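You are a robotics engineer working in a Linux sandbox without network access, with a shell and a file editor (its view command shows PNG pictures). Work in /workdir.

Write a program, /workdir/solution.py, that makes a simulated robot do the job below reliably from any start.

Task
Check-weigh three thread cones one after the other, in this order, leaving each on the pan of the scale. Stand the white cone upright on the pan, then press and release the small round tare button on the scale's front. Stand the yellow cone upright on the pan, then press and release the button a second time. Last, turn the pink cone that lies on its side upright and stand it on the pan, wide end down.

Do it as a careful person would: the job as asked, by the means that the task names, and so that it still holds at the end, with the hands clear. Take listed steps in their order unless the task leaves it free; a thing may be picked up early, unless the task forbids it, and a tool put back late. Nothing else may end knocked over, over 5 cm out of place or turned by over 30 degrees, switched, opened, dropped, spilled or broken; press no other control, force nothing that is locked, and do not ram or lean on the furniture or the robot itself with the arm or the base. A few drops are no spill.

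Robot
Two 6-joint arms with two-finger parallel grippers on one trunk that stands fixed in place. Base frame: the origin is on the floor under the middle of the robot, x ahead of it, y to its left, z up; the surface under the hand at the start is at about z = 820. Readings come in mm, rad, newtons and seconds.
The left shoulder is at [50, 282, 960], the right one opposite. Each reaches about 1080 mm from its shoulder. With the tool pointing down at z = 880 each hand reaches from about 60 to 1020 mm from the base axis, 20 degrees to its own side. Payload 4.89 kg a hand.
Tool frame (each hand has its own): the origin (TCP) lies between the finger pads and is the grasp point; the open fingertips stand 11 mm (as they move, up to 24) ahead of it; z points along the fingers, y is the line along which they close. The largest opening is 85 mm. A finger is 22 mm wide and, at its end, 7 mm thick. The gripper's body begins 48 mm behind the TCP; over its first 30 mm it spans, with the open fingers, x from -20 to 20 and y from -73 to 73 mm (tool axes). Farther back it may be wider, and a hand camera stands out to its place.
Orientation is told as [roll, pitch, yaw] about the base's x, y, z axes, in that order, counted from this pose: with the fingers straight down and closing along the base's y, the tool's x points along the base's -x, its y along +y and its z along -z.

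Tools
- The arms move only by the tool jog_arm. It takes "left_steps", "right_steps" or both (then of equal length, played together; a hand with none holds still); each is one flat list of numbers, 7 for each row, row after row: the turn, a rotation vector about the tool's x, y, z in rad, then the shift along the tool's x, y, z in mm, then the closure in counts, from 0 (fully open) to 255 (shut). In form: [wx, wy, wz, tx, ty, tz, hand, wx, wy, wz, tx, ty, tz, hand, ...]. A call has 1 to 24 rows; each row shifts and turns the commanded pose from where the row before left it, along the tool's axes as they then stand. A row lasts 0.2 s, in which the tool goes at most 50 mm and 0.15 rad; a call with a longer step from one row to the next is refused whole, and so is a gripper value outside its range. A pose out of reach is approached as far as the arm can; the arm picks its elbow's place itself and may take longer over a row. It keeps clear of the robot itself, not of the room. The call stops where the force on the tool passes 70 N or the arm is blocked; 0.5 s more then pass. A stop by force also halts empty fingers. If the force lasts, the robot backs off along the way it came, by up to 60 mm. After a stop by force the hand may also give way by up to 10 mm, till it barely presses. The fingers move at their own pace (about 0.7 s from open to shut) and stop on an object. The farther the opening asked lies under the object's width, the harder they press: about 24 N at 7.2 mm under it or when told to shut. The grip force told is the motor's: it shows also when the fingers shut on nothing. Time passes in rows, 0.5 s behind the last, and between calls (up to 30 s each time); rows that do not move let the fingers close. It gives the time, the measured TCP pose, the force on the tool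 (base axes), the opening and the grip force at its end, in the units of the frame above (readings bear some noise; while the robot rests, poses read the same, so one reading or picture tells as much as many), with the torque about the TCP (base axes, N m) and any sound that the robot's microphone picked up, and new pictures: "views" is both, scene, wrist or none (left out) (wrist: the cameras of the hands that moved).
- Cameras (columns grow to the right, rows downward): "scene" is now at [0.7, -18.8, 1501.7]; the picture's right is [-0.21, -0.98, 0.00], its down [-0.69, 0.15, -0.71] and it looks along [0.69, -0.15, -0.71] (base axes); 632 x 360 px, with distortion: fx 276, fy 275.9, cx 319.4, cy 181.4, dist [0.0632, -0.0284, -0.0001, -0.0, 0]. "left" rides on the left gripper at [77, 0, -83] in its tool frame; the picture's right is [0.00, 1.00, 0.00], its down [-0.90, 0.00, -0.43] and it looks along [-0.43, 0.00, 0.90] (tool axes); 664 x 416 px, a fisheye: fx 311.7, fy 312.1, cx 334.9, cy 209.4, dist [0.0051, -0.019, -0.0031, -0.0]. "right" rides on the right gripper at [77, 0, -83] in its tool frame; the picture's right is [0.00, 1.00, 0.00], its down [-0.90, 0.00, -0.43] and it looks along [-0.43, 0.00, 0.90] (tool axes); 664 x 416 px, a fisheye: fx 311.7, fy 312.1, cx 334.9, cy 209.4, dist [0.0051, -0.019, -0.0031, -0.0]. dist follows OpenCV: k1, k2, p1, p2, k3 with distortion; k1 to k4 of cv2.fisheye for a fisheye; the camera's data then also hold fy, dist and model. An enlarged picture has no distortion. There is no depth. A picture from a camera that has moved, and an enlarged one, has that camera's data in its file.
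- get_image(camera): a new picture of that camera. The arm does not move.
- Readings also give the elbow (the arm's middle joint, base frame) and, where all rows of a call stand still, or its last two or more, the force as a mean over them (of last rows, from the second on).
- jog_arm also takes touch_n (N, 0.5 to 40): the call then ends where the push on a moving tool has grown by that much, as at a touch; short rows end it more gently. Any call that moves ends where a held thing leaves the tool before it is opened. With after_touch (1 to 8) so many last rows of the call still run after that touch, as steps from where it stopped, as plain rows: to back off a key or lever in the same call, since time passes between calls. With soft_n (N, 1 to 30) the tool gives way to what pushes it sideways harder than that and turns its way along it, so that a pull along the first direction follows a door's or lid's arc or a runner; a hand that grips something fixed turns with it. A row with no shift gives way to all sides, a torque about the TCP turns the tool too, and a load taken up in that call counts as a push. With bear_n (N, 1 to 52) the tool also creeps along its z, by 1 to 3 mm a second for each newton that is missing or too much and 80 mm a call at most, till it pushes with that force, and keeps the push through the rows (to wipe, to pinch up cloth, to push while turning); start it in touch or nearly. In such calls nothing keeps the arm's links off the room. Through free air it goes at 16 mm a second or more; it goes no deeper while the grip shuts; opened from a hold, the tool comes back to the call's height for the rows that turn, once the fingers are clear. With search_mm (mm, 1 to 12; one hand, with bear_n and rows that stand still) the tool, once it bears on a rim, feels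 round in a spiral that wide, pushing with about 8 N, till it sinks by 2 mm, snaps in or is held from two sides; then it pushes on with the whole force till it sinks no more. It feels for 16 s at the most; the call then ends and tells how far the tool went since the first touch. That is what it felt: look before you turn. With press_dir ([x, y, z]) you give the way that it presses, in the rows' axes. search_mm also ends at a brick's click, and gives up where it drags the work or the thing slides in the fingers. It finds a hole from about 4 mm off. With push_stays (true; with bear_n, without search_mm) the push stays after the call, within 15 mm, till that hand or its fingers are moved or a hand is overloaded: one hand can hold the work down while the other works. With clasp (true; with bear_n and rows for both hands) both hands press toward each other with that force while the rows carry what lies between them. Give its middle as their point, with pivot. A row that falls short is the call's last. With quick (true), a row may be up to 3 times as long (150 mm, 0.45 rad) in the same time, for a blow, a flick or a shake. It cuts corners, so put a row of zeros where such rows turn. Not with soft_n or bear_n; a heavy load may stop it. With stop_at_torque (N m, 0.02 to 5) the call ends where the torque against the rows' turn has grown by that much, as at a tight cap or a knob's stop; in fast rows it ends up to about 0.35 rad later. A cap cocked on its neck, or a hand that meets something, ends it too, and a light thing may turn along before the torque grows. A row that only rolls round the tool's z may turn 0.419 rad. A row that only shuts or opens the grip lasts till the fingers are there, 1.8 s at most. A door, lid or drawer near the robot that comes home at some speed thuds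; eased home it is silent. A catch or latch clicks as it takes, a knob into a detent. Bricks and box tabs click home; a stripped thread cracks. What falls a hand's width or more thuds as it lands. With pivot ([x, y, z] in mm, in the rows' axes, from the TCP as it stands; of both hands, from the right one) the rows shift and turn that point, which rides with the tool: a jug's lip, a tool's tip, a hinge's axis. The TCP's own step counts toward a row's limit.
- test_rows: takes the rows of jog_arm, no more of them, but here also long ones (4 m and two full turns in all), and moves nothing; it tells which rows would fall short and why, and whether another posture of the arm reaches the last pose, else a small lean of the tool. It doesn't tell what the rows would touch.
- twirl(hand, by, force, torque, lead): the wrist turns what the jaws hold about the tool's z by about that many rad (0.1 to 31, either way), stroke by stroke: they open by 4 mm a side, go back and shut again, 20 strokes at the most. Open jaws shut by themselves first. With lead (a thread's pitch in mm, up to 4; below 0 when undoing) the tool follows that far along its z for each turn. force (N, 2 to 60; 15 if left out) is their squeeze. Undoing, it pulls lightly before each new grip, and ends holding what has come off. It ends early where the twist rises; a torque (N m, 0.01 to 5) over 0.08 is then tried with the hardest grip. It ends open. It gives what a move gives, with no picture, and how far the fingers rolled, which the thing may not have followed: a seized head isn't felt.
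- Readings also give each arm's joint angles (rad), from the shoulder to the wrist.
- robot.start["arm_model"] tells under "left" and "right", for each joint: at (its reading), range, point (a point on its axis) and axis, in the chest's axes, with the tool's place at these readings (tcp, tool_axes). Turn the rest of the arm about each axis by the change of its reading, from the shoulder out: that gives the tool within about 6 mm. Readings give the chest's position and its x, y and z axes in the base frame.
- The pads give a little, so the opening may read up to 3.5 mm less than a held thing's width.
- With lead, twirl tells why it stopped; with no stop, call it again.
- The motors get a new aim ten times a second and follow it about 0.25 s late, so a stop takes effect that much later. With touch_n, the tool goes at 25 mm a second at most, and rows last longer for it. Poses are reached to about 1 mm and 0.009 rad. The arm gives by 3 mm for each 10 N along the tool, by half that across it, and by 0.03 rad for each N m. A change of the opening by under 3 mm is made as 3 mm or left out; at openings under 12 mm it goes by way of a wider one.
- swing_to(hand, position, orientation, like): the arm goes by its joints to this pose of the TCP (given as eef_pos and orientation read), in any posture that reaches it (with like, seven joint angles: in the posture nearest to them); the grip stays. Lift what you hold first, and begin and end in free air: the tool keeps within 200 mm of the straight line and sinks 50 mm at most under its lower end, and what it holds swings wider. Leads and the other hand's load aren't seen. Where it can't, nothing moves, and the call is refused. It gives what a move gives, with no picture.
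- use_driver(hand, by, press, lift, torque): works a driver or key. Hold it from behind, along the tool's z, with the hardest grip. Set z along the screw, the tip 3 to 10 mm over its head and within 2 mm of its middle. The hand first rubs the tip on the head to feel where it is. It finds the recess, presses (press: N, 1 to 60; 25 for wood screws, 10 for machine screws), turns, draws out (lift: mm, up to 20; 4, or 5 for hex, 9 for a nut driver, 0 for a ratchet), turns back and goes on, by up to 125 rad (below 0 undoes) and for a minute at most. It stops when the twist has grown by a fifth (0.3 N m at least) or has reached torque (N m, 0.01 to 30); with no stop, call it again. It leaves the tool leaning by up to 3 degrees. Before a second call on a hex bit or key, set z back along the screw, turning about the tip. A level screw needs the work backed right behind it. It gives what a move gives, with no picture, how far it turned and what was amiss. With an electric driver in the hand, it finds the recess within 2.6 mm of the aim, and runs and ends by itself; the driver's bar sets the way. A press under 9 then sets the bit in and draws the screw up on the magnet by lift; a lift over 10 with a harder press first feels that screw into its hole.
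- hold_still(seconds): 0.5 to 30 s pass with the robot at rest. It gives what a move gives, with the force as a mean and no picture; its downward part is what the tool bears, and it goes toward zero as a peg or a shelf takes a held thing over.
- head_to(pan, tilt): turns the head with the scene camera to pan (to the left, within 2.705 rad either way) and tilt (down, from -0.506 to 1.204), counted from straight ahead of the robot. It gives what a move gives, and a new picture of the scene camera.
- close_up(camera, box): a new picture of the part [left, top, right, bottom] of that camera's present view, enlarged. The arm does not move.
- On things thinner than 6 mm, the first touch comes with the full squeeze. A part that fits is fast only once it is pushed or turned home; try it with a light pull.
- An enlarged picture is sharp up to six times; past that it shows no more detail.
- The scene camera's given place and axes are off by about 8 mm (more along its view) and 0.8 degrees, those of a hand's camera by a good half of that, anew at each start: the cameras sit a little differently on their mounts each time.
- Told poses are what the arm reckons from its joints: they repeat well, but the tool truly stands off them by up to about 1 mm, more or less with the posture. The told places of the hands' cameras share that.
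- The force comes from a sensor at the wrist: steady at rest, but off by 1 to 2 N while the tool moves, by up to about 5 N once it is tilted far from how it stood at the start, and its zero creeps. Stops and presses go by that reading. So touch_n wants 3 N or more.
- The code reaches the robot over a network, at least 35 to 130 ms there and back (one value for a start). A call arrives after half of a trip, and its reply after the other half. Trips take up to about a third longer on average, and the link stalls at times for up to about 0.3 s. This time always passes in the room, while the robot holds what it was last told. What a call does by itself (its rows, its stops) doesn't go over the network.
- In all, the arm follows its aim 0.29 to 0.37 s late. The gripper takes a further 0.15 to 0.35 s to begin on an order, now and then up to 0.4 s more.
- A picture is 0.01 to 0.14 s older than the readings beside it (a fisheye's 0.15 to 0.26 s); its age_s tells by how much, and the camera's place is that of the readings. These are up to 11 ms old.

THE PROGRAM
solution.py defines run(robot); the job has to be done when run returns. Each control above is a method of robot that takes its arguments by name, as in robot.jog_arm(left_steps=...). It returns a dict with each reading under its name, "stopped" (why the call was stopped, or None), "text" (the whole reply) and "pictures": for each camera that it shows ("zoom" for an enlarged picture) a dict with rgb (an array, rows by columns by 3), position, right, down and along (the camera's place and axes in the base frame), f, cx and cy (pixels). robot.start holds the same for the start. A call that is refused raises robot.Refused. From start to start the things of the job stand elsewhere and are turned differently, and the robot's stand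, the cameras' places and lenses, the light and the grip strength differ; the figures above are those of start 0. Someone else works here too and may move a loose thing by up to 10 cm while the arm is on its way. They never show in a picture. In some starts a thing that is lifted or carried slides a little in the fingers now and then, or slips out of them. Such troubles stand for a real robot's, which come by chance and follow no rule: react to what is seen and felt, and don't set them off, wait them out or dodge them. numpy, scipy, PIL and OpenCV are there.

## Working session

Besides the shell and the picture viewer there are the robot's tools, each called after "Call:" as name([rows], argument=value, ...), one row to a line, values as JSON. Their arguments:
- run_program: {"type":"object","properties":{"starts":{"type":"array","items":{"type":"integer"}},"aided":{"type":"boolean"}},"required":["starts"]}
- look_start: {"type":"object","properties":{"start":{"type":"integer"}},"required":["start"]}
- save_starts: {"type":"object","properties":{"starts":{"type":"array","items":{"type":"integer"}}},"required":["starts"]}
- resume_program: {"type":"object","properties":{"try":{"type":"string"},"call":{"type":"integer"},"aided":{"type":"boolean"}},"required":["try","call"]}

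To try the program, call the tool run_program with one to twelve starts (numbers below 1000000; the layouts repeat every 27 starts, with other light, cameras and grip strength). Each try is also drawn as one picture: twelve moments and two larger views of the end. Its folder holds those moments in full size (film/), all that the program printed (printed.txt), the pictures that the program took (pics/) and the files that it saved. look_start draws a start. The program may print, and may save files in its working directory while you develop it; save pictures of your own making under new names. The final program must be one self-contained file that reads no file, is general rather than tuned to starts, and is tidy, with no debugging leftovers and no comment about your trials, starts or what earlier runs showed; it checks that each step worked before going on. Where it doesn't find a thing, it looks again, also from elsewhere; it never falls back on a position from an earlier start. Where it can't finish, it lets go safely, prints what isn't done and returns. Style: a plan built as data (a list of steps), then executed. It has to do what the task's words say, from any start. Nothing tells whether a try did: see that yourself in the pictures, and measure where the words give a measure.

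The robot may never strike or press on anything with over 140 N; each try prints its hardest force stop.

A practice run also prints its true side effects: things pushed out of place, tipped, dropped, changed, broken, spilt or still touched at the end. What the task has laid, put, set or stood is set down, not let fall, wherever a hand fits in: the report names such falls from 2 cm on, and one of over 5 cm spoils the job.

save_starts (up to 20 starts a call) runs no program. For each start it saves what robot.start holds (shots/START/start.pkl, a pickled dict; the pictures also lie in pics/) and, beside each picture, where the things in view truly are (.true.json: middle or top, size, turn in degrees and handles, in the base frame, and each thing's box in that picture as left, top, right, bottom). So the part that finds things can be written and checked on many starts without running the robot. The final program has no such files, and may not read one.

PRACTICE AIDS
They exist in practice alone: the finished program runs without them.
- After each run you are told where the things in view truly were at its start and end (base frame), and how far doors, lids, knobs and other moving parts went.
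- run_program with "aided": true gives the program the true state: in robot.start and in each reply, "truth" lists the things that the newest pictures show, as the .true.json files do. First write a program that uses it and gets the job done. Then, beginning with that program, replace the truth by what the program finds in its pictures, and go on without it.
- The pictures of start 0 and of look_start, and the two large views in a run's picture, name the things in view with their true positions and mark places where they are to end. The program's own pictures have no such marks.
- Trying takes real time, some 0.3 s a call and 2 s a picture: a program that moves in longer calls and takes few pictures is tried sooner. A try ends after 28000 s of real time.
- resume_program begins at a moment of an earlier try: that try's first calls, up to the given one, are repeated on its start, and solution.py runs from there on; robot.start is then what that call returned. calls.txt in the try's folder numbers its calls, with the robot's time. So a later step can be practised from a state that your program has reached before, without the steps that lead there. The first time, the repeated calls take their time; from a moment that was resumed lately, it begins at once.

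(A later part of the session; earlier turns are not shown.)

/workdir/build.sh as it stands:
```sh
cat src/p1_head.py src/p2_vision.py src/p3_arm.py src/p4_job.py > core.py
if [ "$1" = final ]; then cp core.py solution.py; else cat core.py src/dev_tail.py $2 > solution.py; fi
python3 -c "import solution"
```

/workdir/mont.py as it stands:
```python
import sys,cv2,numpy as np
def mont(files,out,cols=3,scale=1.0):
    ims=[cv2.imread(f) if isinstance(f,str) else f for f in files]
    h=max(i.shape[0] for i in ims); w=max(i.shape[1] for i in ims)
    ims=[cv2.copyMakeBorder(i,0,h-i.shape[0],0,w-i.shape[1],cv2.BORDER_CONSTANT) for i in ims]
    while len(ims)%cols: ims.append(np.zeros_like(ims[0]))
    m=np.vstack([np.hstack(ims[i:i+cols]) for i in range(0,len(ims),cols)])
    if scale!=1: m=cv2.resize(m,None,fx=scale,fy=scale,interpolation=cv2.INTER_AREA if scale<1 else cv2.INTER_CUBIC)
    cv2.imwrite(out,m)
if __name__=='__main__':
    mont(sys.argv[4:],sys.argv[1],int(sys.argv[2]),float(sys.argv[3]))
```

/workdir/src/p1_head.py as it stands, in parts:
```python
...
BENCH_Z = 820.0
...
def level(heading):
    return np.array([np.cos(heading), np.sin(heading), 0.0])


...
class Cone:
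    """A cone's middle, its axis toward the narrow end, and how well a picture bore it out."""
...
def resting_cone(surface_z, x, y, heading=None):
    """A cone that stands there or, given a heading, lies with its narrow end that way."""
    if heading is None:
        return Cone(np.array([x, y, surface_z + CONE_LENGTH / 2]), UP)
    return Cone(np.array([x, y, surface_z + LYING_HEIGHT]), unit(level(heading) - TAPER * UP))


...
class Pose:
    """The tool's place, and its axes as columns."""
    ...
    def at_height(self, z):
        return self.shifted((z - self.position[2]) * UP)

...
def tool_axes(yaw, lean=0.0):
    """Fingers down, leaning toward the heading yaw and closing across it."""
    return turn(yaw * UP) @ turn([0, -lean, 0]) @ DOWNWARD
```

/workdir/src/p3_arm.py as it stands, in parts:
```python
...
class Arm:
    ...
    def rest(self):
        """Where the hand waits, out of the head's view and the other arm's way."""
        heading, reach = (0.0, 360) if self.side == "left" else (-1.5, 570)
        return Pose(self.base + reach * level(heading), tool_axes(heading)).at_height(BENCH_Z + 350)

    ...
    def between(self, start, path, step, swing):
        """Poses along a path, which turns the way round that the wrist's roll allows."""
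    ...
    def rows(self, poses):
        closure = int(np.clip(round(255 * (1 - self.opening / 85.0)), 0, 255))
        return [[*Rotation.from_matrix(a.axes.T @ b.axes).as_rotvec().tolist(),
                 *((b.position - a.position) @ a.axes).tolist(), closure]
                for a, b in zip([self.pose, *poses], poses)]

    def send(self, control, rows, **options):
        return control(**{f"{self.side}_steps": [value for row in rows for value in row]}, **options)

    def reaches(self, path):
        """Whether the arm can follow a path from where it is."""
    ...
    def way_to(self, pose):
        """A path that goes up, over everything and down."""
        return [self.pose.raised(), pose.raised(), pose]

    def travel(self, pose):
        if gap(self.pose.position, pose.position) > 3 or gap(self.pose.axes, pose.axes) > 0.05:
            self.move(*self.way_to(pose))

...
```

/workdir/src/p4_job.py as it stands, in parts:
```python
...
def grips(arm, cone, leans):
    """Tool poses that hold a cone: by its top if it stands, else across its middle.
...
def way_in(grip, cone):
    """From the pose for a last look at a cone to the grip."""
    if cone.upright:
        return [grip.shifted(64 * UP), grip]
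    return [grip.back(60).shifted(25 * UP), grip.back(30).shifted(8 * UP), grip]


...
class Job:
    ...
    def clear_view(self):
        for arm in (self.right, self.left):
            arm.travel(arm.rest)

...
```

Call:
run_program(starts=[3,4,6,8,10,12])

```text
start 3: the program ran to its end; ended at 251 s after 145 calls; force stops 0; side effects: none; picture: runs/008_start3/film.png
truly, at the start (base frame, mm): thread cone middle [405.0, 103.0, 874.0], turned 136.0 degrees; shop scale pan top [860.0, 120.0, 925.0], turned -90.0 degrees; shop scale tare button middle [696.0, 60.0, 884.0], slid to -0.0 (shut 0.0, open 2.0); thread cone middle [419.0, -33.0, 874.0], turned -117.0 degrees; thread cone middle [387.0, -219.0, 840.0], turned 180.0 degrees; thread cone middle [560.0, -370.0, 874.0], turned 180.0 degrees; thread cone middle [640.0, -360.0, 874.0], turned -130.0 degrees; rubber stamp middle [560.0, -170.0, 859.0], turned -90.0 degrees; thread cone middle [720.0, -270.0, 874.0], turned 70.0 degrees; thread cone middle [720.0, -350.0, 874.0], turned -80.0 degrees; spent cardboard core middle [560.0, 250.0, 874.0], turned 180.0 degrees; thread cone middle [584.0, -460.0, 877.0], turned -142.0 degrees; thread cone middle [635.0, -459.0, 877.0], turned -179.0 degrees; thread cone middle [790.0, -255.0, 874.0], turned 170.0 degrees; ink pad middle [710.0, -140.0, 828.0], turned -90.0 degrees; lid middle [697.0, -559.0, 1000.0], turned to 112.0 degrees (shut 0.0, open 130.0)
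truly, at the end (base frame, mm): thread cone middle [811.0, 35.0, 979.0], turned 151.0 degrees; shop scale pan top [860.0, 120.0, 925.0], turned -90.0 degrees; shop scale tare button middle [696.0, 60.0, 884.0], slid to -0.0 (shut 0.0, open 2.0); thread cone middle [806.0, 122.0, 979.0], turned -89.0 degrees; thread cone middle [807.0, 210.0, 979.0], turned 177.0 degrees; spent cardboard core middle [560.0, 250.0, 874.0], turned 180.0 degrees
truly, parts that move: shop scale tare button slides from 0 (shut) to 2 (open) mm: -0 at the start, -0 to -0 on the way, -0 at the end; lid turns from 0 (shut) to 130 (open) degrees: 112 at the start, -0 to 112 on the way, -0 at the end; supplies drawer slides from 0 (shut) to 320 (open) mm: 0 at the start, 0 to 0 on the way, 0 at the end; light switch rocker turns from -7 (shut) to 7 (open) degrees: 7 at the start, 7 to 7 on the way, 7 at the end
done: find the scale
white cone: the cone slipped out
white cone: the cone slipped out
white cone: the cone slipped out
done: stand the white cone on the pan
done: press and release the tare button
done: stand the yellow cone on the pan
done: press and release the tare button a second time
done: stand the pink cone on the pan, wide end down
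done: leave all three cones standing on the pan, hands clear

start 4: the program ran to its end; ended at 201 s after 119 calls; force stops 0; side effects: none; picture: runs/008_start4/film.png
truly, at the start (base frame, mm): thread cone middle [425.0, 108.0, 874.0], turned -19.0 degrees; shop scale pan top [860.0, 120.0, 925.0], turned -90.0 degrees; shop scale tare button middle [696.0, 60.0, 884.0], slid to -0.0 (shut 0.0, open 2.0); thread cone middle [400.0, -20.0, 874.0], turned 180.0 degrees; thread cone middle [387.0, -219.0, 840.0], turned 180.0 degrees; spent cardboard core middle [560.0, 250.0, 874.0], turned 180.0 degrees; rubber stamp middle [560.0, -170.0, 859.0], turned -90.0 degrees; thread cone middle [560.0, -370.0, 874.0], turned 180.0 degrees; thread cone middle [640.0, -360.0, 874.0], turned -130.0 degrees; thread cone middle [720.0, -270.0, 874.0], turned 70.0 degrees; nail brush middle [570.0, 140.0, 837.0], turned -90.0 degrees; thread cone middle [720.0, -350.0, 874.0], turned -80.0 degrees; thread cone middle [584.0, -460.0, 877.0], turned -142.0 degrees; ink pad middle [710.0, -140.0, 828.0], turned -90.0 degrees; thread cone middle [635.0, -459.0, 877.0], turned -179.0 degrees; index card middle [555.0, -15.0, 821.0], turned -90.0 degrees
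truly, at the end (base frame, mm): thread cone middle [811.0, 36.0, 979.0], turned -3.0 degrees; shop scale pan top [860.0, 120.0, 925.0], turned -90.0 degrees; shop scale tare button middle [696.0, 60.0, 884.0], slid to -0.0 (shut 0.0, open 2.0); thread cone middle [804.0, 123.0, 979.0], turned -152.0 degrees; thread cone middle [810.0, 209.0, 979.0], turned -164.0 degrees; spent cardboard core middle [560.0, 250.0, 874.0], turned 180.0 degrees
truly, parts that move: shop scale tare button slides from 0 (shut) to 2 (open) mm: -0 at the start, -0 to -0 on the way, -0 at the end; supplies drawer slides from 0 (shut) to 320 (open) mm: 0 at the start, 0 to 0 on the way, 0 at the end; lid turns from 0 (shut) to 130 (open) degrees: -0 at the start, -0 to -0 on the way, -0 at the end; light switch rocker turns from -7 (shut) to 7 (open) degrees: 7 at the start, 7 to 7 on the way, 7 at the end
done: find the scale
done: stand the white cone on the pan
done: press and release the tare button
done: stand the yellow cone on the pan
done: press and release the tare button a second time
pink cone: the left hand fell short of its aim
drawing away: the left hand fell short of its aim
done: stand the pink cone on the pan, wide end down
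done: leave all three cones standing on the pan, hands clear

start 6: the program ran to its end; ended at 179 s after 104 calls; force stops 0; side effects: none; picture: runs/008_start6/film.png
truly, at the start (base frame, mm): thread cone middle [364.0, 186.0, 874.0], turned 146.0 degrees; shop scale pan top [810.0, 170.0, 925.0], turned -90.0 degrees; shop scale tare button middle [646.0, 110.0, 884.0], slid to -0.0 (shut 0.0, open 2.0); thread cone middle [347.0, 38.0, 874.0], turned -19.0 degrees; thread cone middle [337.0, -169.0, 840.0], turned 180.0 degrees; rubber stamp middle [510.0, -120.0, 859.0], turned -90.0 degrees; thread cone middle [670.0, -220.0, 874.0], turned 70.0 degrees; spent cardboard core middle [510.0, 300.0, 874.0], turned 180.0 degrees; thread cone middle [590.0, -310.0, 874.0], turned -130.0 degrees; thread cone middle [510.0, -320.0, 874.0], turned 180.0 degrees; thread cone middle [670.0, -300.0, 874.0], turned -80.0 degrees; ink pad middle [660.0, -90.0, 828.0], turned -90.0 degrees; thread cone middle [740.0, -205.0, 874.0], turned 170.0 degrees; thread cone middle [745.0, -290.0, 874.0], turned 120.0 degrees; index card middle [505.0, 35.0, 821.0], turned -90.0 degrees; thread cone middle [534.0, -410.0, 877.0], turned -142.0 degrees
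truly, at the end (base frame, mm): thread cone middle [763.0, 85.0, 979.0], turned 152.0 degrees; shop scale pan top [810.0, 170.0, 925.0], turned -90.0 degrees; shop scale tare button middle [646.0, 110.0, 884.0], slid to -0.0 (shut 0.0, open 2.0); thread cone middle [756.0, 173.0, 979.0], turned 8.0 degrees; thread cone middle [759.0, 260.0, 979.0], turned 178.0 degrees; spent cardboard core middle [510.0, 300.0, 874.0], turned 180.0 degrees; nail brush middle [520.0, 190.0, 837.0], turned -90.0 degrees
truly, parts that move: shop scale tare button slides from 0 (shut) to 2 (open) mm: -0 at the start, -0 to -0 on the way, -0 at the end; supplies drawer slides from 0 (shut) to 320 (open) mm: 0 at the start, 0 to 0 on the way, 0 at the end; lid turns from 0 (shut) to 130 (open) degrees: -0 at the start, -0 to -0 on the way, -0 at the end; light switch rocker turns from -7 (shut) to 7 (open) degrees: 7 at the start, 7 to 7 on the way, 7 at the end
done: find the scale
done: stand the white cone on the pan
done: press and release the tare button
done: stand the yellow cone on the pan
done: press and release the tare button a second time
done: stand the pink cone on the pan, wide end down
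done: leave all three cones standing on the pan, hands clear

start 8: the program ran to its end; ended at 192 s after 115 calls; force stops 0; side effects: none; picture: runs/008_start8/film.png
truly, at the start (base frame, mm): thread cone middle [370.0, 120.0, 874.0], turned 180.0 degrees; shop scale pan top [810.0, 120.0, 925.0], turned -90.0 degrees; shop scale tare button middle [646.0, 60.0, 884.0], slid to -0.0 (shut 0.0, open 2.0); thread cone middle [340.0, -17.0, 874.0], turned -22.0 degrees; thread cone middle [337.0, -219.0, 840.0], turned 180.0 degrees; rubber stamp middle [510.0, -170.0, 859.0], turned -90.0 degrees; spent cardboard core middle [510.0, 250.0, 874.0], turned 180.0 degrees; thread cone middle [670.0, -270.0, 874.0], turned 70.0 degrees; thread cone middle [510.0, -370.0, 874.0], turned 180.0 degrees; thread cone middle [590.0, -360.0, 874.0], turned -130.0 degrees; nail brush middle [520.0, 140.0, 837.0], turned -90.0 degrees; thread cone middle [670.0, -350.0, 874.0], turned -80.0 degrees; ink pad middle [660.0, -140.0, 828.0], turned -90.0 degrees; thread cone middle [740.0, -255.0, 874.0], turned 170.0 degrees; thread cone middle [534.0, -460.0, 877.0], turned -142.0 degrees; thread cone middle [585.0, -459.0, 877.0], turned -179.0 degrees
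truly, at the end (base frame, mm): thread cone middle [762.0, 38.0, 979.0], turned -164.0 degrees; shop scale pan top [810.0, 120.0, 925.0], turned -90.0 degrees; shop scale tare button middle [646.0, 60.0, 884.0], slid to -0.0 (shut 0.0, open 2.0); thread cone middle [756.0, 123.0, 979.0], turned 14.0 degrees; thread cone middle [744.0, 231.0, 979.0], turned 179.0 degrees; spent cardboard core middle [510.0, 250.0, 874.0], turned 180.0 degrees; nail brush middle [520.0, 140.0, 837.0], turned -90.0 degrees
truly, parts that move: shop scale tare button slides from 0 (shut) to 2 (open) mm: -0 at the start, -0 to -0 on the way, -0 at the end; supplies drawer slides from 0 (shut) to 320 (open) mm: 0 at the start, 0 to 0 on the way, 0 at the end; lid turns from 0 (shut) to 130 (open) degrees: -0 at the start, -0 to -0 on the way, -0 at the end; light switch rocker turns from -7 (shut) to 7 (open) degrees: 7 at the start, 7 to 7 on the way, 7 at the end
done: find the scale
done: stand the white cone on the pan
done: press and release the tare button
done: stand the yellow cone on the pan
done: press and release the tare button a second time
pink cone: the left hand fell short of its aim
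done: stand the pink cone on the pan, wide end down
done: leave all three cones standing on the pan, hands clear

start 10: the program ran to its end; ended at 183 s after 105 calls; force stops 0; side effects: none; picture: runs/008_start10/film.png
truly, at the start (base frame, mm): thread cone middle [364.0, 109.0, 874.0], turned -79.0 degrees; shop scale pan top [810.0, 120.0, 925.0], turned -90.0 degrees; shop scale tare button middle [646.0, 60.0, 884.0], slid to -0.0 (shut 0.0, open 2.0); thread cone middle [345.0, -12.0, 874.0], turned -7.0 degrees; thread cone middle [337.0, -219.0, 840.0], turned 180.0 degrees; spent cardboard core middle [510.0, 250.0, 874.0], turned 180.0 degrees; rubber stamp middle [510.0, -170.0, 859.0], turned -90.0 degrees; nail brush middle [520.0, 140.0, 837.0], turned -90.0 degrees; index card middle [505.0, -15.0, 821.0], turned -90.0 degrees; thread cone middle [510.0, -370.0, 874.0], turned -180.0 degrees; ink pad middle [660.0, -140.0, 828.0], turned -90.0 degrees; fresh shade label middle [595.0, -15.0, 822.0], turned -90.0 degrees; thread cone middle [670.0, -270.0, 874.0], turned 70.0 degrees; label backing card middle [595.0, -15.0, 821.0], turned -180.0 degrees; thread cone middle [590.0, -360.0, 874.0], turned -130.0 degrees; shop scale middle [790.0, 120.0, 1030.0], turned -90.0 degrees
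truly, at the end (base frame, mm): thread cone middle [760.0, 36.0, 979.0], turned -62.0 degrees; shop scale pan top [810.0, 120.0, 925.0], turned -90.0 degrees; shop scale tare button middle [646.0, 60.0, 884.0], slid to -0.0 (shut 0.0, open 2.0); thread cone middle [753.0, 123.0, 979.0], turned 24.0 degrees; thread cone middle [754.0, 211.0, 979.0], turned 178.0 degrees; spent cardboard core middle [510.0, 250.0, 874.0], turned 180.0 degrees; nail brush middle [520.0, 140.0, 837.0], turned -90.0 degrees
truly, parts that move: shop scale tare button slides from 0 (shut) to 2 (open) mm: -0 at the start, -0 to -0 on the way, -0 at the end; supplies drawer slides from 0 (shut) to 320 (open) mm: 0 at the start, 0 to 0 on the way, 0 at the end; lid turns from 0 (shut) to 130 (open) degrees: -0 at the start, -0 to -0 on the way, -0 at the end; light switch rocker turns from -7 (shut) to 7 (open) degrees: 7 at the start, 7 to 7 on the way, 7 at the end
done: find the scale
done: stand the white cone on the pan
done: press and release the tare button
done: stand the yellow cone on the pan
done: press and release the tare button a second time
done: stand the pink cone on the pan, wide end down
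done: leave all three cones standing on the pan, hands clear

start 12: the program ran to its end; ended at 232 s after 142 calls; force stops 0; side effects: none; picture: runs/008_start12/film.png
truly, at the start (base frame, mm): thread cone middle [357.0, 183.0, 874.0], turned -149.0 degrees; shop scale pan top [810.0, 170.0, 925.0], turned -90.0 degrees; shop scale tare button middle [646.0, 110.0, 884.0], slid to -0.0 (shut 0.0, open 2.0); thread cone middle [350.0, 30.0, 874.0], turned 180.0 degrees; thread cone middle [337.0, -169.0, 840.0], turned 180.0 degrees; rubber stamp middle [510.0, -120.0, 859.0], turned -90.0 degrees; thread cone middle [670.0, -220.0, 874.0], turned 70.0 degrees; ink pad middle [660.0, -90.0, 828.0], turned -90.0 degrees; spent cardboard core middle [510.0, 300.0, 874.0], turned 180.0 degrees; thread cone middle [590.0, -310.0, 874.0], turned -130.0 degrees; thread cone middle [510.0, -320.0, 874.0], turned -180.0 degrees; thread cone middle [740.0, -205.0, 874.0], turned 170.0 degrees; thread cone middle [670.0, -300.0, 874.0], turned -80.0 degrees; fresh shade label middle [595.0, 35.0, 822.0], turned -90.0 degrees; index card middle [505.0, 35.0, 821.0], turned -90.0 degrees; label backing card middle [595.0, 35.0, 821.0], turned -180.0 degrees
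truly, at the end (base frame, mm): thread cone middle [761.0, 86.0, 979.0], turned -145.0 degrees; shop scale pan top [810.0, 170.0, 925.0], turned -90.0 degrees; shop scale tare button middle [646.0, 110.0, 884.0], slid to -0.0 (shut 0.0, open 2.0); thread cone middle [755.0, 172.0, 979.0], turned -147.0 degrees; thread cone middle [758.0, 261.0, 979.0], turned 158.0 degrees; spent cardboard core middle [510.0, 300.0, 874.0], turned 180.0 degrees; nail brush middle [520.0, 190.0, 837.0], turned -90.0 degrees
truly, parts that move: shop scale tare button slides from 0 (shut) to 2 (open) mm: -0 at the start, -0 to -0 on the way, -0 at the end; supplies drawer slides from 0 (shut) to 320 (open) mm: 0 at the start, 0 to 0 on the way, 0 at the end; lid turns from 0 (shut) to 130 (open) degrees: -0 at the start, -0 to -0 on the way, -0 at the end; light switch rocker turns from -7 (shut) to 7 (open) degrees: 7 at the start, 7 to 7 on the way, 7 at the end
done: find the scale
done: stand the white cone on the pan
done: press and release the tare button
yellow cone: the cone slipped out
yellow cone: the cone slipped out
done: stand the yellow cone on the pan
done: press and release the tare button a second time
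pink cone: the cone slipped out
done: stand the pink cone on the pan, wide end down
done: leave all three cones standing on the pan, hands clear
```

```bash
cd /workdir && ls runs runs/008_start4; grep -rl "slides from" runs | head; grep -n -B7 -A6 "fell short" runs/008_start4/dev.txt | cut -c1-260; echo; grep -n -B8 -A6 "fell short" runs/008_start8/dev.txt | cut -c1-260; grep -n click runs/008_start4/dev.txt | cut -c1-250
```

```text
runs:
003_start0
004_start0
005_start0
005_start1
005_start2
005_start5
006_start5
007_start5
008_start10
008_start12
008_start3
008_start4
008_start6
008_start8

runs/008_start4:
calls.txt
dev.txt
film
film.png
log.pkl
pics
printed.txt
solution.py
83-76 head_to 128.5 l [629.6, 58.7, 998.5] [0.005, -0.536, 0.009] w 0.0 F [1.6, 0.2, 0.1] ['scene'] 
84-   > shows_zero True
85-PRINT done: press and release the tare button a second time
86-79 jog_arm 131.9 l [375.8, -229.8, 1065.8] [-0.002, -0.002, -0.928] w 76.8 F [1.0, 0.5, 0.0] [] 
87-80 jog_arm 133.0 l [376.0, -229.6, 1065.9] [-0.002, -0.003, -0.928] w 76.8 F [0.9, 0.2, -0.1] ['left'] 
88-   > spot_cones ('pink', [([386.2, -219.6, 840.5], -114, 0.94), ([386.9, -218.6, 840.5], 71, 0.76), ([396.7, -202.9, 874.0], 'up', 0.5)])
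89-83 jog_arm 136.4 l [371.3, -248.6, 1077.2] [0.0, 0.564, -1.904] w 76.8 F [-0.3, 0.1, -0.4] [] ['left hand out of reach, approached as far as the arm can: row 12 (row 12: joint 3 at its end (1 is at the shoulder); short by 5.0 mm and 0.105 rad)'
90:PRINT pink cone: the left hand fell short of its aim
91-84 jog_arm 137.3 l [371.4, -248.4, 1077.4] [0.0, 0.564, -1.902] w 76.8 F [0.0, 0.0, -0.6] [] 
92-85 jog_arm 138.2 l [370.9, -248.9, 1078.9] [0.004, 0.562, -1.902] w 76.8 F [-0.1, -1.1, -0.9] [] ['left hand out of reach, approached as far as the arm can: row 1 (row 1: joint 3 at its end (1 is at the shoulder); short by 13.0 mm and 0.0 rad)']
93:PRINT drawing away: the left hand fell short of its aim
94-87 jog_arm 141.4 l [386.4, -219.7, 1065.4] [-0.003, 0.0, -0.918] w 76.8 F [0.7, -0.4, 0.6] [] 
95-88 jog_arm 142.4 l [386.2, -219.8, 1065.4] [-0.003, 0.0, -0.92] w 76.8 F [0.6, -0.3, 0.7] ['left'] 
96-   > spot_cones ('pink', [([386.2, -220.2, 840.5], -114, 0.94), ([386.6, -218.8, 840.5], 72, 0.75), ([395.8, -201.5, 874.0], 'up', 0.48)])
97-89 test left hand would fall short: row 4 (row 4: joint 3 at its end (1 is at the shoulder); short by 4.0 mm and 0.07 rad; another posture of the arm reaches 
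98-91 test left hand would fall short: row 16, 17 (row 16: joint 6 at its end (1 is at the shoulder); short by 11.0 mm and 0.07 rad; another posture of the arm r
99-93 jog_arm 148.2 l [371.6, -252.7, 920.5] [-0.002, -0.623, 1.129] w 76.8 F [0.6, -0.2, 0.5] [] 

83-PRINT done: press and release the tare button a second time
84-77 jog_arm 129.2 l [348.2, -217.6, 1063.8] [0.0, 0.004, -0.951] w 76.0 F [0.1, -0.2, -0.1] [] 
85-78 jog_arm 130.3 l [348.1, -217.4, 1064.0] [0.0, 0.002, -0.951] w 76.0 F [-0.1, -0.5, 0.1] ['left'] 
86-   > spot_cones ('pink', [([335.5, -218.9, 840.5], -114, 0.95), ([335.9, -217.4, 840.5], 72, 0.75), ([346.1, -201.6, 874.0], 'up', 0.41)])
87-81 jog_arm 134.4 l [321.2, -252.2, 920.8] [-0.004, 0.628, -2.0] w 76.0 F [-0.4, -0.8, 0.2] [] 
88-82 jog_arm 135.4 l [321.2, -252.3, 920.9] [-0.004, 0.626, -2.0] w 76.0 F [-0.2, -1.0, 0.2] ['left'] 
89-   > spot_cones ('pink', [([335.7, -220.8, 840.5], -115, 0.96), ([336.5, -220.1, 840.5], 57, 0.73), ([347.8, -193.7, 874.0], 'up', 0.49)])
90-83 jog_arm 138.5 l [329.1, -235.8, 875.0] [0.005, 0.631, -1.99] w 76.0 F [0.0, -0.3, 0.1] [] ['left hand out of reach, approached as far as the arm can: row 6 (row 6: the arm would meet the other arm; short by 3.0 mm and 0.0 rad)']
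91:PRINT pink cone: the left hand fell short of its aim
92-84 jog_arm 139.4 l [329.1, -235.8, 875.0] [0.005, 0.631, -1.99] w 76.0 F [-0.3, -0.7, -0.1] [] 
93-85 jog_arm 142.4 l [322.4, -251.2, 1079.9] [0.005, 0.628, -1.99] w 76.0 F [-0.3, -0.1, -0.2] [] 
94-87 jog_arm 145.6 l [335.9, -220.7, 1065.6] [-0.003, 0.0, -0.974] w 76.0 F [-0.3, -0.6, 0.2] [] 
95-88 jog_arm 146.6 l [335.7, -220.7, 1065.6] [-0.003, 0.002, -0.974] w 76.0 F [-0.2, -0.6, 0.3] ['left'] 
96-   > spot_cones ('pink', [([335.3, -219.0, 840.5], -115, 0.95), ([335.5, -217.4, 840.5], 71, 0.75), ([345.8, -200.9, 874.0], 'up', 0.45)])
97-89 test left hand would fall short: row 8 (row 8: the arm would meet the other arm; short by 23.0 mm and 0.0 rad; no clear posture reaches the last pose from 
50:46 jog_arm 79.8 l [672.7, 59.1, 926.0] [0.009, -0.534, 0.002] w 0.0 F [0.8, -0.3, 0.4] [] ['heard: click']
80:73 jog_arm 124.6 l [672.0, 59.5, 925.5] [0.005, -0.537, 0.009] w 0.0 F [1.0, -0.6, 0.7] [] ['heard: click']
```

```bash
cd /workdir && cat > e_rest.py <<'EOF'

def dev_run(robot):
    job = Job(robot)
    L, R = job.left, job.right
    cone = resting_cone(BENCH_Z, 337, -219, np.radians(-115))
    L.travel(L.rest)
    for h, r, z, lean in ((0.0,450,1200,0), (0.0,400,1300,0), (0.0,400,1400,0), (0.0, 450, 1450, 0.6), (0.25,400,1400,0), (-0.25,400,1400,0), (-0.25,450,1450,0.8), (0.25,450,1500,1.0), (0.0,450,1600,1.3), (-1.5,570,1170,0),(-1.9,570,1170,0)):
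        p = Pose(R.base + r * level(h), tool_axes(h, lean)).at_height(z)
        if not R.reaches(R.way_to(p)):
            print(h, r, 'unreach'); continue
        try: R.travel(p)
        except Mishap as m: print(m)
        res = []
        for dx, dy in ((0,0), (-30,0), (0,-30), (-30,-30), (-60,-60), (-80, 30), (50, -80)):
            c = Cone(cone.centre + [dx, dy, 0], cone.axis)
            s = ''
            for g in grips(L, c, (0.7, 0.52)):
                e = way_in(g, c)
                t = L.send(robot.test_rows, L.rows(L.between(L.pose, L.way_to(e[0]) + e[1:], 120, 0.6)))['text']
                s += 'Y' if 'fall short' not in t else 'o' if 'other arm' in t else 'j' if 'at its end' in t else '?'
            res.append(s)
        print(h, r, z, lean, [round(v) for v in R.reading['right_elbow']], ' '.join(res))
    print(robot.start['arm_model']['right']['range'])
EOF
sh build.sh dev e_rest.py
```

```text
(no output)
```

Call:
run_program(starts=[8])

```text
start 8: the program ran to its end; ended at 44 s after 331 calls; force stops 0; side effects: none; picture: runs/009_start8/film.png
truly, at the start (base frame, mm): thread cone middle [370.0, 120.0, 874.0], turned 180.0 degrees; shop scale pan top [810.0, 120.0, 925.0], turned -90.0 degrees; shop scale tare button middle [646.0, 60.0, 884.0], slid to -0.0 (shut 0.0, open 2.0); thread cone middle [340.0, -17.0, 874.0], turned -22.0 degrees; thread cone middle [337.0, -219.0, 840.0], turned 180.0 degrees; rubber stamp middle [510.0, -170.0, 859.0], turned -90.0 degrees; spent cardboard core middle [510.0, 250.0, 874.0], turned 180.0 degrees; thread cone middle [670.0, -270.0, 874.0], turned 70.0 degrees; thread cone middle [510.0, -370.0, 874.0], turned 180.0 degrees; thread cone middle [590.0,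 -360.0, 874.0], turned -130.0 degrees; nail brush middle [520.0, 140.0, 837.0], turned -90.0 degrees; thread cone middle [670.0, -350.0, 874.0], turned -80.0 degrees; ink pad middle [660.0, -140.0, 828.0], turned -90.0 degrees; thread cone middle [740.0, -255.0, 874.0], turned 170.0 degrees; thread cone middle [534.0, -460.0, 877.0], turned -142.0 degrees; thread cone middle [585.0, -459.0, 877.0], turned -179.0 degrees
truly, at the end (base frame, mm): thread cone middle [370.0, 120.0, 874.0], turned 180.0 degrees; shop scale pan top [810.0, 120.0, 925.0], turned -90.0 degrees; shop scale tare button middle [646.0, 60.0, 884.0], slid to -0.0 (shut 0.0, open 2.0); thread cone middle [340.0, -17.0, 874.0], turned -22.0 degrees; thread cone middle [337.0, -219.0, 840.0], turned 180.0 degrees; spent cardboard core middle [510.0, 250.0, 874.0], turned 180.0 degrees; nail brush middle [520.0, 140.0, 837.0], turned -90.0 degrees
truly, parts that move: shop scale tare button slides from 0 (shut) to 2 (open) mm: -0 at the start, -0 to -0 on the way, -0 at the end; lid turns from 0 (shut) to 130 (open) degrees: 112 at the start, 112 to 112 on the way, 112 at the end
0.0 450 1200 0 [7, -396, 1381] YYYY YYYY jjYY jjYY joYo oooo jjjj
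0.0 400 1300 0 [-13, -387, 1377] YYYY YYYY jjYY jjYY jooo ooYo jjjj
0.0 400 1400 0 [44, -407, 1385] ooYY oooo joYY oooo oooo oooo jjjj
0.0 450 1450 0.6 [-45, -363, 1368] YYYY YYYY jjYY jjYY jjoo oooo jjjj
0.25 400 1400 0 [42, -411, 1385] YYYY YYYY jjYY jjYY joYo oooo jjjj
-0.25 400 1400 0 [49, -404, 1385] oooo oooo oooo oooo oooo oooo jojj
-0.25 450 1450 0.8 [-57, -300, 1351] YYYY ooYo jjYY jjoo jooo oooo jjjj
0.25 450 1500 1.0 [-115, -354, 1341] YYYY YYYY jjYY jjYY jjoo ooYo jjjj
0.0 450 1600 1.3 [-79, -301, 1344] YYYY ooYY jjYY jjoo jjoo oooo jjjj
-1.5 570 1170 0 [56, -481, 1381] YYYY ooYY joYY ooYo oooo YYYY jjjj
-1.9 570 1170 0 [32, -477, 1380] YYYY YYYY jjYY jjYY jjYo YYYY jjjj
[[-2.96706, 2.96706], [-1.65806, 1.95477], [0.0, 0.0], [0.03491, 2.86234], [-1.15192, 4.76475], [-2.96706, 2.96706], [-3.05433, 3.05433]]
```

```bash
cd /workdir && sed -i 's/(-1.5, 570)/(-1.85, 570)/' src/p3_arm.py && cat > e_rest.py <<'EOF'

def dev_run(robot):
    job = Job(robot)
    job.clear_view()
    robot.head_to(pan=-1.85, tilt=0.35); robot.head_to(pan=-2.5, tilt=0.35); robot.get_image(camera='right'); robot.head_to(pan=1.2, tilt=0.35)
EOF
sh build.sh dev e_rest.py
```

```text
(no output)
```

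Call:
run_program(starts=[8])

```text
start 8: the program ran to its end; ended at 17 s after 7 calls; force stops 0; side effects: none; picture: runs/010_start8/film.png
truly, at the start (base frame, mm): thread cone middle [370.0, 120.0, 874.0], turned 180.0 degrees; shop scale pan top [810.0, 120.0, 925.0], turned -90.0 degrees; shop scale tare button middle [646.0, 60.0, 884.0], slid to -0.0 (shut 0.0, open 2.0); thread cone middle [340.0, -17.0, 874.0], turned -22.0 degrees; thread cone middle [337.0, -219.0, 840.0], turned 180.0 degrees; rubber stamp middle [510.0, -170.0, 859.0], turned -90.0 degrees; spent cardboard core middle [510.0, 250.0, 874.0], turned 180.0 degrees; thread cone middle [670.0, -270.0, 874.0], turned 70.0 degrees; thread cone middle [510.0, -370.0, 874.0], turned 180.0 degrees; thread cone middle [590.0, -360.0, 874.0], turned -130.0 degrees; nail brush middle [520.0, 140.0, 837.0], turned -90.0 degrees; thread cone middle [670.0, -350.0, 874.0], turned -80.0 degrees; ink pad middle [660.0, -140.0, 828.0], turned -90.0 degrees; thread cone middle [740.0, -255.0, 874.0], turned 170.0 degrees; thread cone middle [534.0, -460.0, 877.0], turned -142.0 degrees; thread cone middle [585.0, -459.0, 877.0], turned -179.0 degrees
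truly, at the end (base frame, mm): thread cone middle [370.0, 120.0, 874.0], turned 180.0 degrees; shop scale pan top [810.0, 120.0, 925.0], turned -90.0 degrees; shop scale tare button middle [646.0, 60.0, 884.0], slid to -0.0 (shut 0.0, open 2.0); thread cone middle [340.0, -17.0, 874.0], turned -22.0 degrees; thread cone middle [337.0, -219.0, 840.0], turned 180.0 degrees; spent cardboard core middle [510.0, 250.0, 874.0], turned 180.0 degrees; nail brush middle [520.0, 140.0, 837.0], turned -90.0 degrees
truly, parts that move: shop scale tare button slides from 0 (shut) to 2 (open) mm: -0 at the start, -0 to -0 on the way, -0 at the end
```

```bash
cd /workdir && ls runs/010_start8/pics/*.png && python3 mont.py v.png 2 1 $(ls runs/010_start8/pics/*.png | tail -4)
```

```text
runs/010_start8/pics/000_left.png
runs/010_start8/pics/000_right.png
runs/010_start8/pics/000_scene.png
runs/010_start8/pics/005_scene.png
runs/010_start8/pics/006_scene.png
runs/010_start8/pics/007_right.png
runs/010_start8/pics/008_scene.png
```

View /workdir/v.png

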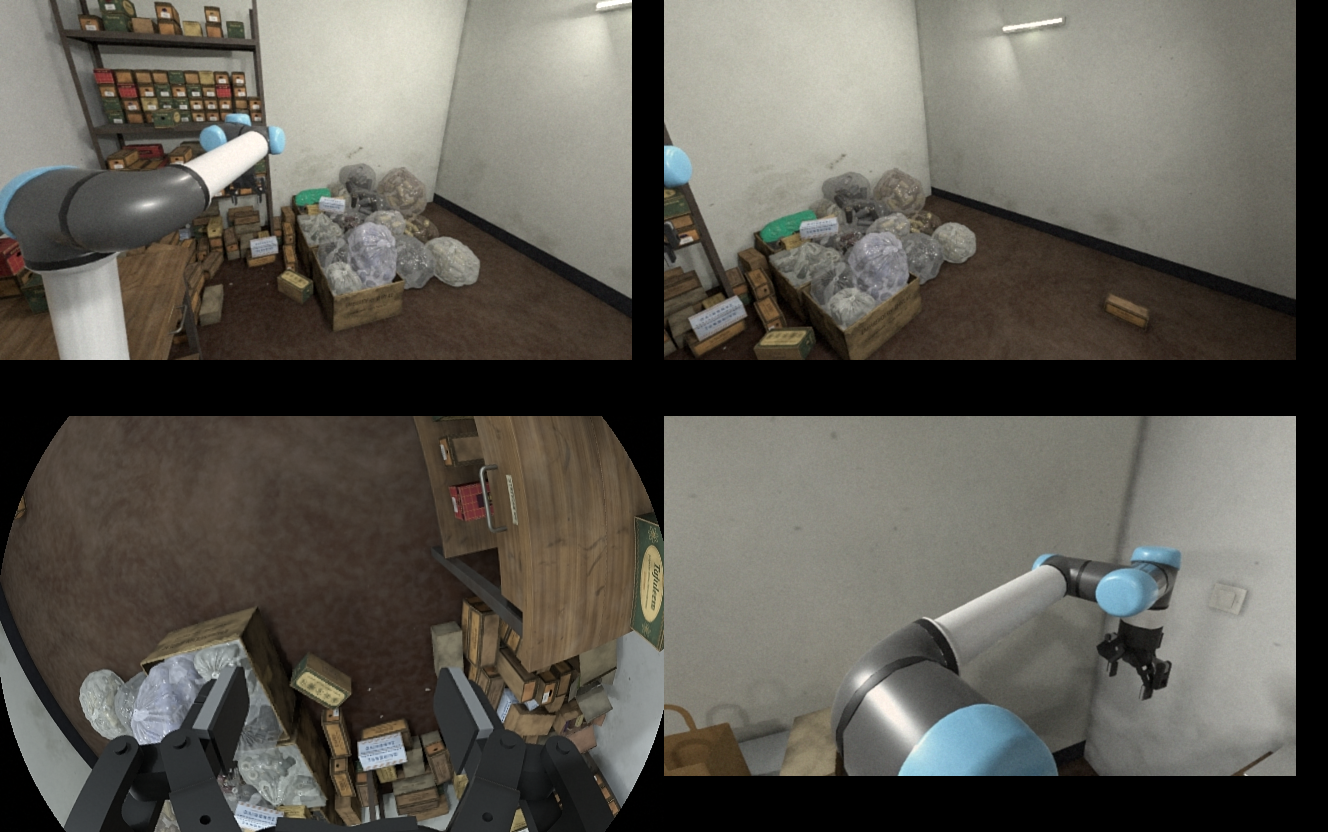

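```bash
cd /workdir && for s in 3 12; do echo "== $s"; grep -E "spot_cones|spot_held|left the tool|PRINT|thud" runs/008_start$s/dev.txt | sed 's/Cone(centre=array//g; s/axis=array//g; s/score=0.0//g' | cut -c1-200; done; for s in 4 6 8 10; do echo "== $s"; grep -E "spot_cones \('white" runs/008_start$s/dev.txt | cut -c1-200; done
```

```text
== 3
   > spot_cones ('white', [([412.5, 102.2, 874.0], 'up', 0.78), ([412.5, 102.2, 874.0], 'up', 0.78), ([418.9, 104.6, 840.5], -168, 0.73)])
   > spot_cones ('yellow', [([428.7, -35.2, 874.0], 'up', 0.81), ([430.5, -35.8, 840.5], 174, 0.6), ([428.6, -35.9, 840.5], 4, 0.6)])
   > spot_cones ('pink', [([395.9, -222.5, 840.5], -114, 0.88), ([394.2, -223.4, 840.5], 67, 0.73), ([395.2, -201.3, 874.0], 'up', 0.53)])
PRINT done: find the scale
   > spot_cones ('white', [([404.6, 103.8, 874.0], 'up', 0.81), ([404.6, 103.7, 874.0], 'up', 0.79), ([418.1, 96.9, 840.5], -26, 0.54)])
   > spot_cones ('white', [([406.2, 103.2, 874.0], 'up', 0.83), ([406.2, 103.1, 874.0], 'up', 0.79), ([418.4, 100.9, 840.5], -11, 0.61)])
32 jog_arm 55.0 l [404.8, 104.2, 1012.2] [0.002, -0.004, -0.455] w 13.9 F [0.6, 0.5, -0.4] [] ['stopped in row 5 (left hand): the held thing left the tool; the commanded pose is now the measured one']
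PRINT white cone: the cone slipped out
   > spot_cones ('white', [([404.9, 103.3, 874.0], 'up', 0.8), ([404.9, 103.3, 874.0], 'up', 0.79), ([534.7, 33.8, 840.5], 3, 0.61)])
   > spot_cones ('white', [([405.8, 102.9, 874.0], 'up', 0.83), ([405.8, 102.9, 874.0], 'up', 0.79), ([418.4, 100.5, 840.5], -9, 0.6)])
44 jog_arm 75.0 l [479.6, 70.1, 1030.9] [0.002, 0.002, -0.367] w 8.2 F [-0.3, 0.4, 0.6] [] ['heard: thud', 'stopped in row 8 (left hand): the held thing left the tool; the commanded pose is now the me
PRINT white cone: the cone slipped out
   > spot_cones ('white', [([414.7, 98.6, 874.0], 'up', 0.79), ([414.8, 98.5, 874.0], 'up', 0.75), ([733.9, -116.2, 840.5], 80, 0.63)])
   > spot_cones ('white', [([414.5, 98.3, 874.0], 'up', 0.8), ([414.5, 98.3, 874.0], 'up', 0.79), ([410.6, 100.1, 840.5], 157, 0.56)])
   > spot_cones ('white', [([415.7, 98.6, 874.0], 'up', 0.82), ([415.7, 98.6, 874.0], 'up', 0.79), ([428.3, 96.5, 840.5], -10, 0.61)])
60 jog_arm 98.1 l [415.0, 98.5, 1005.0] [-0.005, 0.0, -0.45] w 0.0 F [0.2, 0.4, -0.4] [] ['stopped in row 5 (left hand): the held thing left the tool; the commanded pose is now the measured one']
PRINT white cone: the cone slipped out
   > spot_cones ('white', [([414.9, 98.5, 874.0], 'up', 0.81), ([414.9, 98.5, 874.0], 'up', 0.79), ([410.5, 99.9, 840.5], 157, 0.56)])
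   > spot_cones ('white', [([415.7, 98.7, 874.0], 'up', 0.82), ([415.7, 98.7, 874.0], 'up', 0.79), ([425.3, 89.9, 840.5], -40, 0.61)])
   > spot_held (([-0.43, -0.  , 23.44]), ([-0.02,  0.  , -1.  ]), ), ([-0.53, -0.  , 21.8 ]), ([ 0.,  0., -1.]), ))
   > spot_cones ('white', [([809.1, 37.3, 979.0], 'up', 0.77), ([809.2, 37.3, 979.0], 'up', 0.77), ([817.4, 34.7, 945.5], 161, 0.63)])
PRINT done: stand the white cone on the pan
PRINT done: press and release the tare button
   > spot_cones ('yellow', [([418.8, -32.7, 874.0], 'up', 0.83), ([430.3, -44.0, 840.5], -38, 0.45), ([412.7, -29.4, 840.5], 140, 0.43)])
   > spot_cones ('yellow', [([419.7, -32.6, 874.0], 'up', 0.87), ([433.0, -36.4, 840.5], -14, 0.56), ([430.6, -34.0, 840.5], 170, 0.44)])
   > spot_held (([-2.37, -0.  , 25.34]), ([ 0.01, -0.  , -1.  ]), ), ([-0.26, -0.  , 22.3 ]), ([-0.,  0., -1.]), ))
   > spot_cones ('yellow', [([805.8, 123.7, 979.0], 'up', 0.71), ([805.2, 122.8, 945.5], 169, 0.46), ([822.3, 120.0, 945.5], -7, 0.44)])
PRINT done: stand the yellow cone on the pan
PRINT done: press and release the tare button a second time
   > spot_cones ('pink', [([387.2, -218.8, 840.5], -115, 0.94), ([387.5, -217.4, 840.5], 72, 0.75), ([397.6, -200.3, 874.0], 'up', 0.44)])
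   > spot_cones ('pink', [([387.5, -219.6, 840.5], -114, 0.94), ([388.0, -218.5, 840.5], 74, 0.75), ([399.3, -194.0, 874.0], 'up', 0.5)])
   > spot_held (([ 4.93,  0.  , 16.07]), ([-0.85, -0.  , -0.52]), ), ([-2.46,  0.  ,  6.25]), ([-0.85,  0.  , -0.53]), ))
   > spot_cones ('pink', [([806.9, 211.9, 979.0], 'up', 0.79), ([804.9, 211.4, 945.5], 175, 0.49), ([820.2, 205.5, 945.5], -27, 0.44)])
PRINT done: stand the pink cone on the pan, wide end down
   > spot_cones ('white', [([811.8, 36.8, 979.0], 'up', 0.79), ([809.9, 37.5, 979.0], 'up', 0.79), ([814.2, 36.2, 945.5], 163, 0.6)])
   > spot_cones ('yellow', [([806.1, 123.9, 979.0], 'up', 0.71), ([808.2, 121.9, 945.5], 171, 0.46), ([820.7, 116.2, 945.5], -31, 0.42)])
   > spot_cones ('pink', [([806.8, 211.9, 979.0], 'up', 0.8), ([805.7, 211.4, 945.5], 175, 0.5), ([820.1, 203.4, 945.5], -34, 0.45)])
PRINT done: leave all three cones standing on the pan, hands clear
== 12
   > spot_cones ('white', [([363.2, 194.6, 874.0], 'up', 0.78), ([363.2, 194.6, 874.0], 'up', 0.78), ([369.5, 198.9, 840.5], -153, 0.75)])
   > spot_cones ('yellow', [([358.5, 39.0, 874.0], 'up', 0.8), ([360.3, 41.4, 840.5], 22, 0.54), ([360.1, 40.8, 840.5], -175, 0.54)])
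   > spot_cones ('pink', [([343.9, -160.7, 840.5], -116, 0.88), ([342.5, -161.5, 840.5], 66, 0.74), ([346.9, -141.3, 874.0], 'up', 0.57)])
PRINT done: find the scale
   > spot_cones ('white', [([357.2, 183.8, 874.0], 'up', 0.83), ([357.1, 183.8, 874.0], 'up', 0.83), ([501.4, 75.3, 840.5], -81, 0.66)])
   > spot_cones ('white', [([359.0, 183.1, 874.0], 'up', 0.86), ([358.8, 183.1, 874.0], 'up', 0.81), ([370.5, 183.0, 840.5], -2, 0.59)])
   > spot_held (([-2.13, -0.  , 27.41]), ([-0.05, -0.  , -1.  ]), ), ([-0.1,  0. , 22.2]), ([ 0.,  0., -1.]), ))
   > spot_cones ('white', [([760.2, 87.2, 979.0], 'up', 0.79), ([762.7, 86.4, 945.5], 166, 0.59), ([995.0, -156.2, 840.5], -49, 0.5)])
PRINT done: stand the white cone on the pan
PRINT done: press and release the tare button
   > spot_cones ('yellow', [([350.2, 30.7, 874.0], 'up', 0.88), ([346.8, 32.7, 840.5], 137, 0.47), ([359.2, 20.8, 840.5], -46, 0.46)])
   > spot_cones ('yellow', [([351.4, 29.4, 874.0], 'up', 0.9), ([362.6, 25.2, 840.5], -20, 0.6), ([361.7, 27.6, 840.5], 168, 0.47)])
59 jog_arm 96.0 l [350.7, 30.1, 1006.6] [0.007, 0.002, -0.654] w 8.0 F [0.3, -0.1, -0.5] [] ['stopped in row 5 (left hand): the held thing left the tool; the commanded pose is now the measured one']
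PRINT yellow cone: the cone slipped out
   > spot_cones ('yellow', [([350.2, 29.9, 874.0], 'up', 0.87), ([346.7, 31.2, 840.5], 145, 0.48), ([361.0, 21.2, 840.5], -36, 0.46)])
   > spot_cones ('yellow', [([351.9, 29.0, 874.0], 'up', 0.91), ([362.6, 25.1, 840.5], -21, 0.6), ([362.3, 27.3, 840.5], 163, 0.48)])
71 jog_arm 112.0 l [350.1, 29.8, 1027.9] [-0.002, -0.002, -0.655] w 0.0 F [0.2, -0.4, -0.2] [] ['stopped in row 5 (left hand): the held thing left the tool; the commanded pose is now the measured one'
PRINT yellow cone: the cone slipped out
   > spot_cones ('yellow', [([349.9, 29.1, 874.0], 'up', 0.88), ([347.0, 30.6, 840.5], 143, 0.46), ([360.6, 20.2, 840.5], -36, 0.44)])
   > spot_cones ('yellow', [([351.0, 28.4, 874.0], 'up', 0.91), ([362.5, 23.9, 840.5], -20, 0.6), ([361.5, 26.6, 840.5], 164, 0.47)])
   > spot_held (([-1.78, -0.  , 26.96]), ([ 0.01,  0.  , -1.  ]), ), ([ 0.09, -0.  , 21.2 ]), ([-0.,  0., -1.]), ))
   > spot_cones ('yellow', [([756.6, 172.8, 979.0], 'up', 0.77), ([755.5, 173.1, 945.5], 171, 0.51), ([769.6, 168.1, 945.5], -30, 0.47)])
PRINT done: stand the yellow cone on the pan
PRINT done: press and release the tare button a second time
   > spot_cones ('pink', [([336.8, -168.3, 840.5], -114, 0.94), ([337.7, -166.0, 840.5], 71, 0.75), ([346.6, -150.9, 874.0], 'up', 0.47)])
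   > spot_cones ('pink', [([337.2, -170.0, 840.5], -115, 0.95), ([337.9, -168.9, 840.5], 74, 0.75), ([350.1, -142.4, 874.0], 'up', 0.48)])
110 jog_arm 176.1 l [350.0, -143.3, 1011.3] [0.007, 0.529, -1.883] w 18.2 F [-0.3, 0.1, -0.7] [] ['heard: thud', 'stopped in row 8 (left hand): the held thing left the tool; the commanded pose is now 
PRINT pink cone: the cone slipped out
   > spot_cones ('pink', [([350.2, -138.1, 840.5], -113, 0.94), ([350.8, -136.3, 840.5], 73, 0.75), ([359.7, -119.7, 874.0], 'up', 0.48)])
   > spot_cones ('pink', [([350.5, -140.4, 840.5], -113, 0.95), ([350.6, -139.3, 840.5], 75, 0.75), ([362.9, -111.8, 874.0], 'up', 0.47)])
   > spot_held (([-5.79, -0.  , 11.88]), ([-0.86,  0.  , -0.51]), ), ([-2.79, -0.  ,  7.1 ]), ([-0.85,  0.  , -0.53]), ))
   > spot_cones ('pink', [([758.6, 261.9, 979.0], 'up', 0.87), ([770.5, 267.1, 945.5], 21, 0.5), ([760.2, 265.4, 945.5], -149, 0.41)])
PRINT done: stand the pink cone on the pan, wide end down
   > spot_cones ('white', [([760.6, 87.5, 979.0], 'up', 0.8), ([763.0, 86.3, 945.5], 167, 0.58), ([628.0, 32.7, 840.5], -12, 0.5)])
   > spot_cones ('yellow', [([757.1, 173.0, 979.0], 'up', 0.78), ([756.3, 172.9, 945.5], 171, 0.52), ([769.1, 167.6, 945.5], -31, 0.47)])
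   > spot_cones ('pink', [([758.5, 262.2, 979.0], 'up', 0.86), ([771.2, 267.0, 945.5], 20, 0.49), ([758.6, 264.1, 945.5], -148, 0.41)])
PRINT done: leave all three cones standing on the pan, hands clear
== 4
   > spot_cones ('white', [([420.1, 99.5, 874.0], 'up', 0.78), ([420.1, 99.5, 874.0], 'up', 0.78), ([426.5, 101.2, 840.5], -169, 0.75)])
   > spot_cones ('white', [([425.2, 107.4, 874.0], 'up', 0.8), ([425.4, 107.5, 874.0], 'up', 0.75), ([675.0, 232.2, 840.5], 91, 0.61)])
   > spot_cones ('white', [([427.7, 107.1, 874.0], 'up', 0.82), ([427.6, 107.1, 874.0], 'up', 0.74), ([439.5, 105.6, 840.5], -8, 0.61)])
   > spot_cones ('white', [([809.5, 36.5, 979.0], 'up', 0.75), ([809.6, 36.4, 979.0], 'up', 0.75), ([816.1, 34.1, 945.5], 164, 0.63)])
   > spot_cones ('white', [([812.9, 36.0, 979.0], 'up', 0.78), ([812.9, 36.0, 979.0], 'up', 0.77), ([815.3, 35.0, 945.5], 165, 0.6)])
== 6
   > spot_cones ('white', [([362.5, 193.9, 874.0], 'up', 0.76), ([362.4, 194.1, 874.0], 'up', 0.75), ([368.9, 198.0, 840.5], -152, 0.75)])
   > spot_cones ('white', [([364.0, 186.0, 874.0], 'up', 0.87), ([364.0, 186.0, 874.0], 'up', 0.84), ([503.9, 73.1, 840.5], -81, 0.66)])
   > spot_cones ('white', [([364.5, 185.8, 874.0], 'up', 0.82), ([364.3, 185.8, 874.0], 'up', 0.68), ([376.2, 186.4, 840.5], 1, 0.6)])
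   > spot_cones ('white', [([762.1, 85.1, 979.0], 'up', 0.82), ([763.3, 84.0, 945.5], 166, 0.57), ([774.3, 81.7, 945.5], -13, 0.5)])
   > spot_cones ('white', [([761.9, 85.5, 979.0], 'up', 0.84), ([764.1, 85.0, 945.5], 167, 0.55), ([629.1, 30.9, 840.5], -12, 0.49)])
== 8
   > spot_cones ('white', [([379.6, 117.9, 874.0], 'up', 0.78), ([379.6, 117.9, 874.0], 'up', 0.77), ([383.6, 120.1, 840.5], -167, 0.74)])
   > spot_cones ('white', [([369.3, 119.9, 874.0], 'up', 0.87), ([369.3, 119.9, 874.0], 'up', 0.87), ([488.5, 34.8, 840.5], 3, 0.6)])
   > spot_cones ('white', [([371.0, 119.4, 874.0], 'up', 0.86), ([371.1, 119.3, 874.0], 'up', 0.85), ([383.1, 118.0, 840.5], -10, 0.59)])
   > spot_cones ('white', [([761.0, 37.4, 979.0], 'up', 0.83), ([762.4, 36.3, 945.5], 160, 0.55), ([692.4, -128.9, 840.5], 95, 0.54)])
   > spot_cones ('white', [([761.1, 37.5, 979.0], 'up', 0.84), ([763.4, 37.2, 945.5], 158, 0.54), ([692.4, -128.2, 840.5], 95, 0.53)])
== 10
   > spot_cones ('white', [([360.7, 100.9, 874.0], 'up', 0.77), ([360.7, 100.9, 874.0], 'up', 0.77), ([367.2, 102.2, 840.5], 16, 0.72)])
   > spot_cones ('white', [([364.3, 108.6, 874.0], 'up', 0.81), ([364.3, 108.6, 874.0], 'up', 0.8), ([485.9, 33.4, 840.5], 3, 0.61)])
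   > spot_cones ('white', [([366.5, 108.1, 874.0], 'up', 0.84), ([366.5, 108.1, 874.0], 'up', 0.83), ([377.9, 106.2, 840.5], -12, 0.63)])
   > spot_cones ('white', [([759.8, 36.8, 979.0], 'up', 0.74), ([761.8, 36.2, 945.5], 164, 0.6), ([772.5, 32.9, 945.5], -17, 0.51)])
   > spot_cones ('white', [([759.9, 37.2, 979.0], 'up', 0.76), ([761.6, 36.4, 945.5], 164, 0.59), ([772.2, 33.3, 945.5], -18, 0.5)])
```

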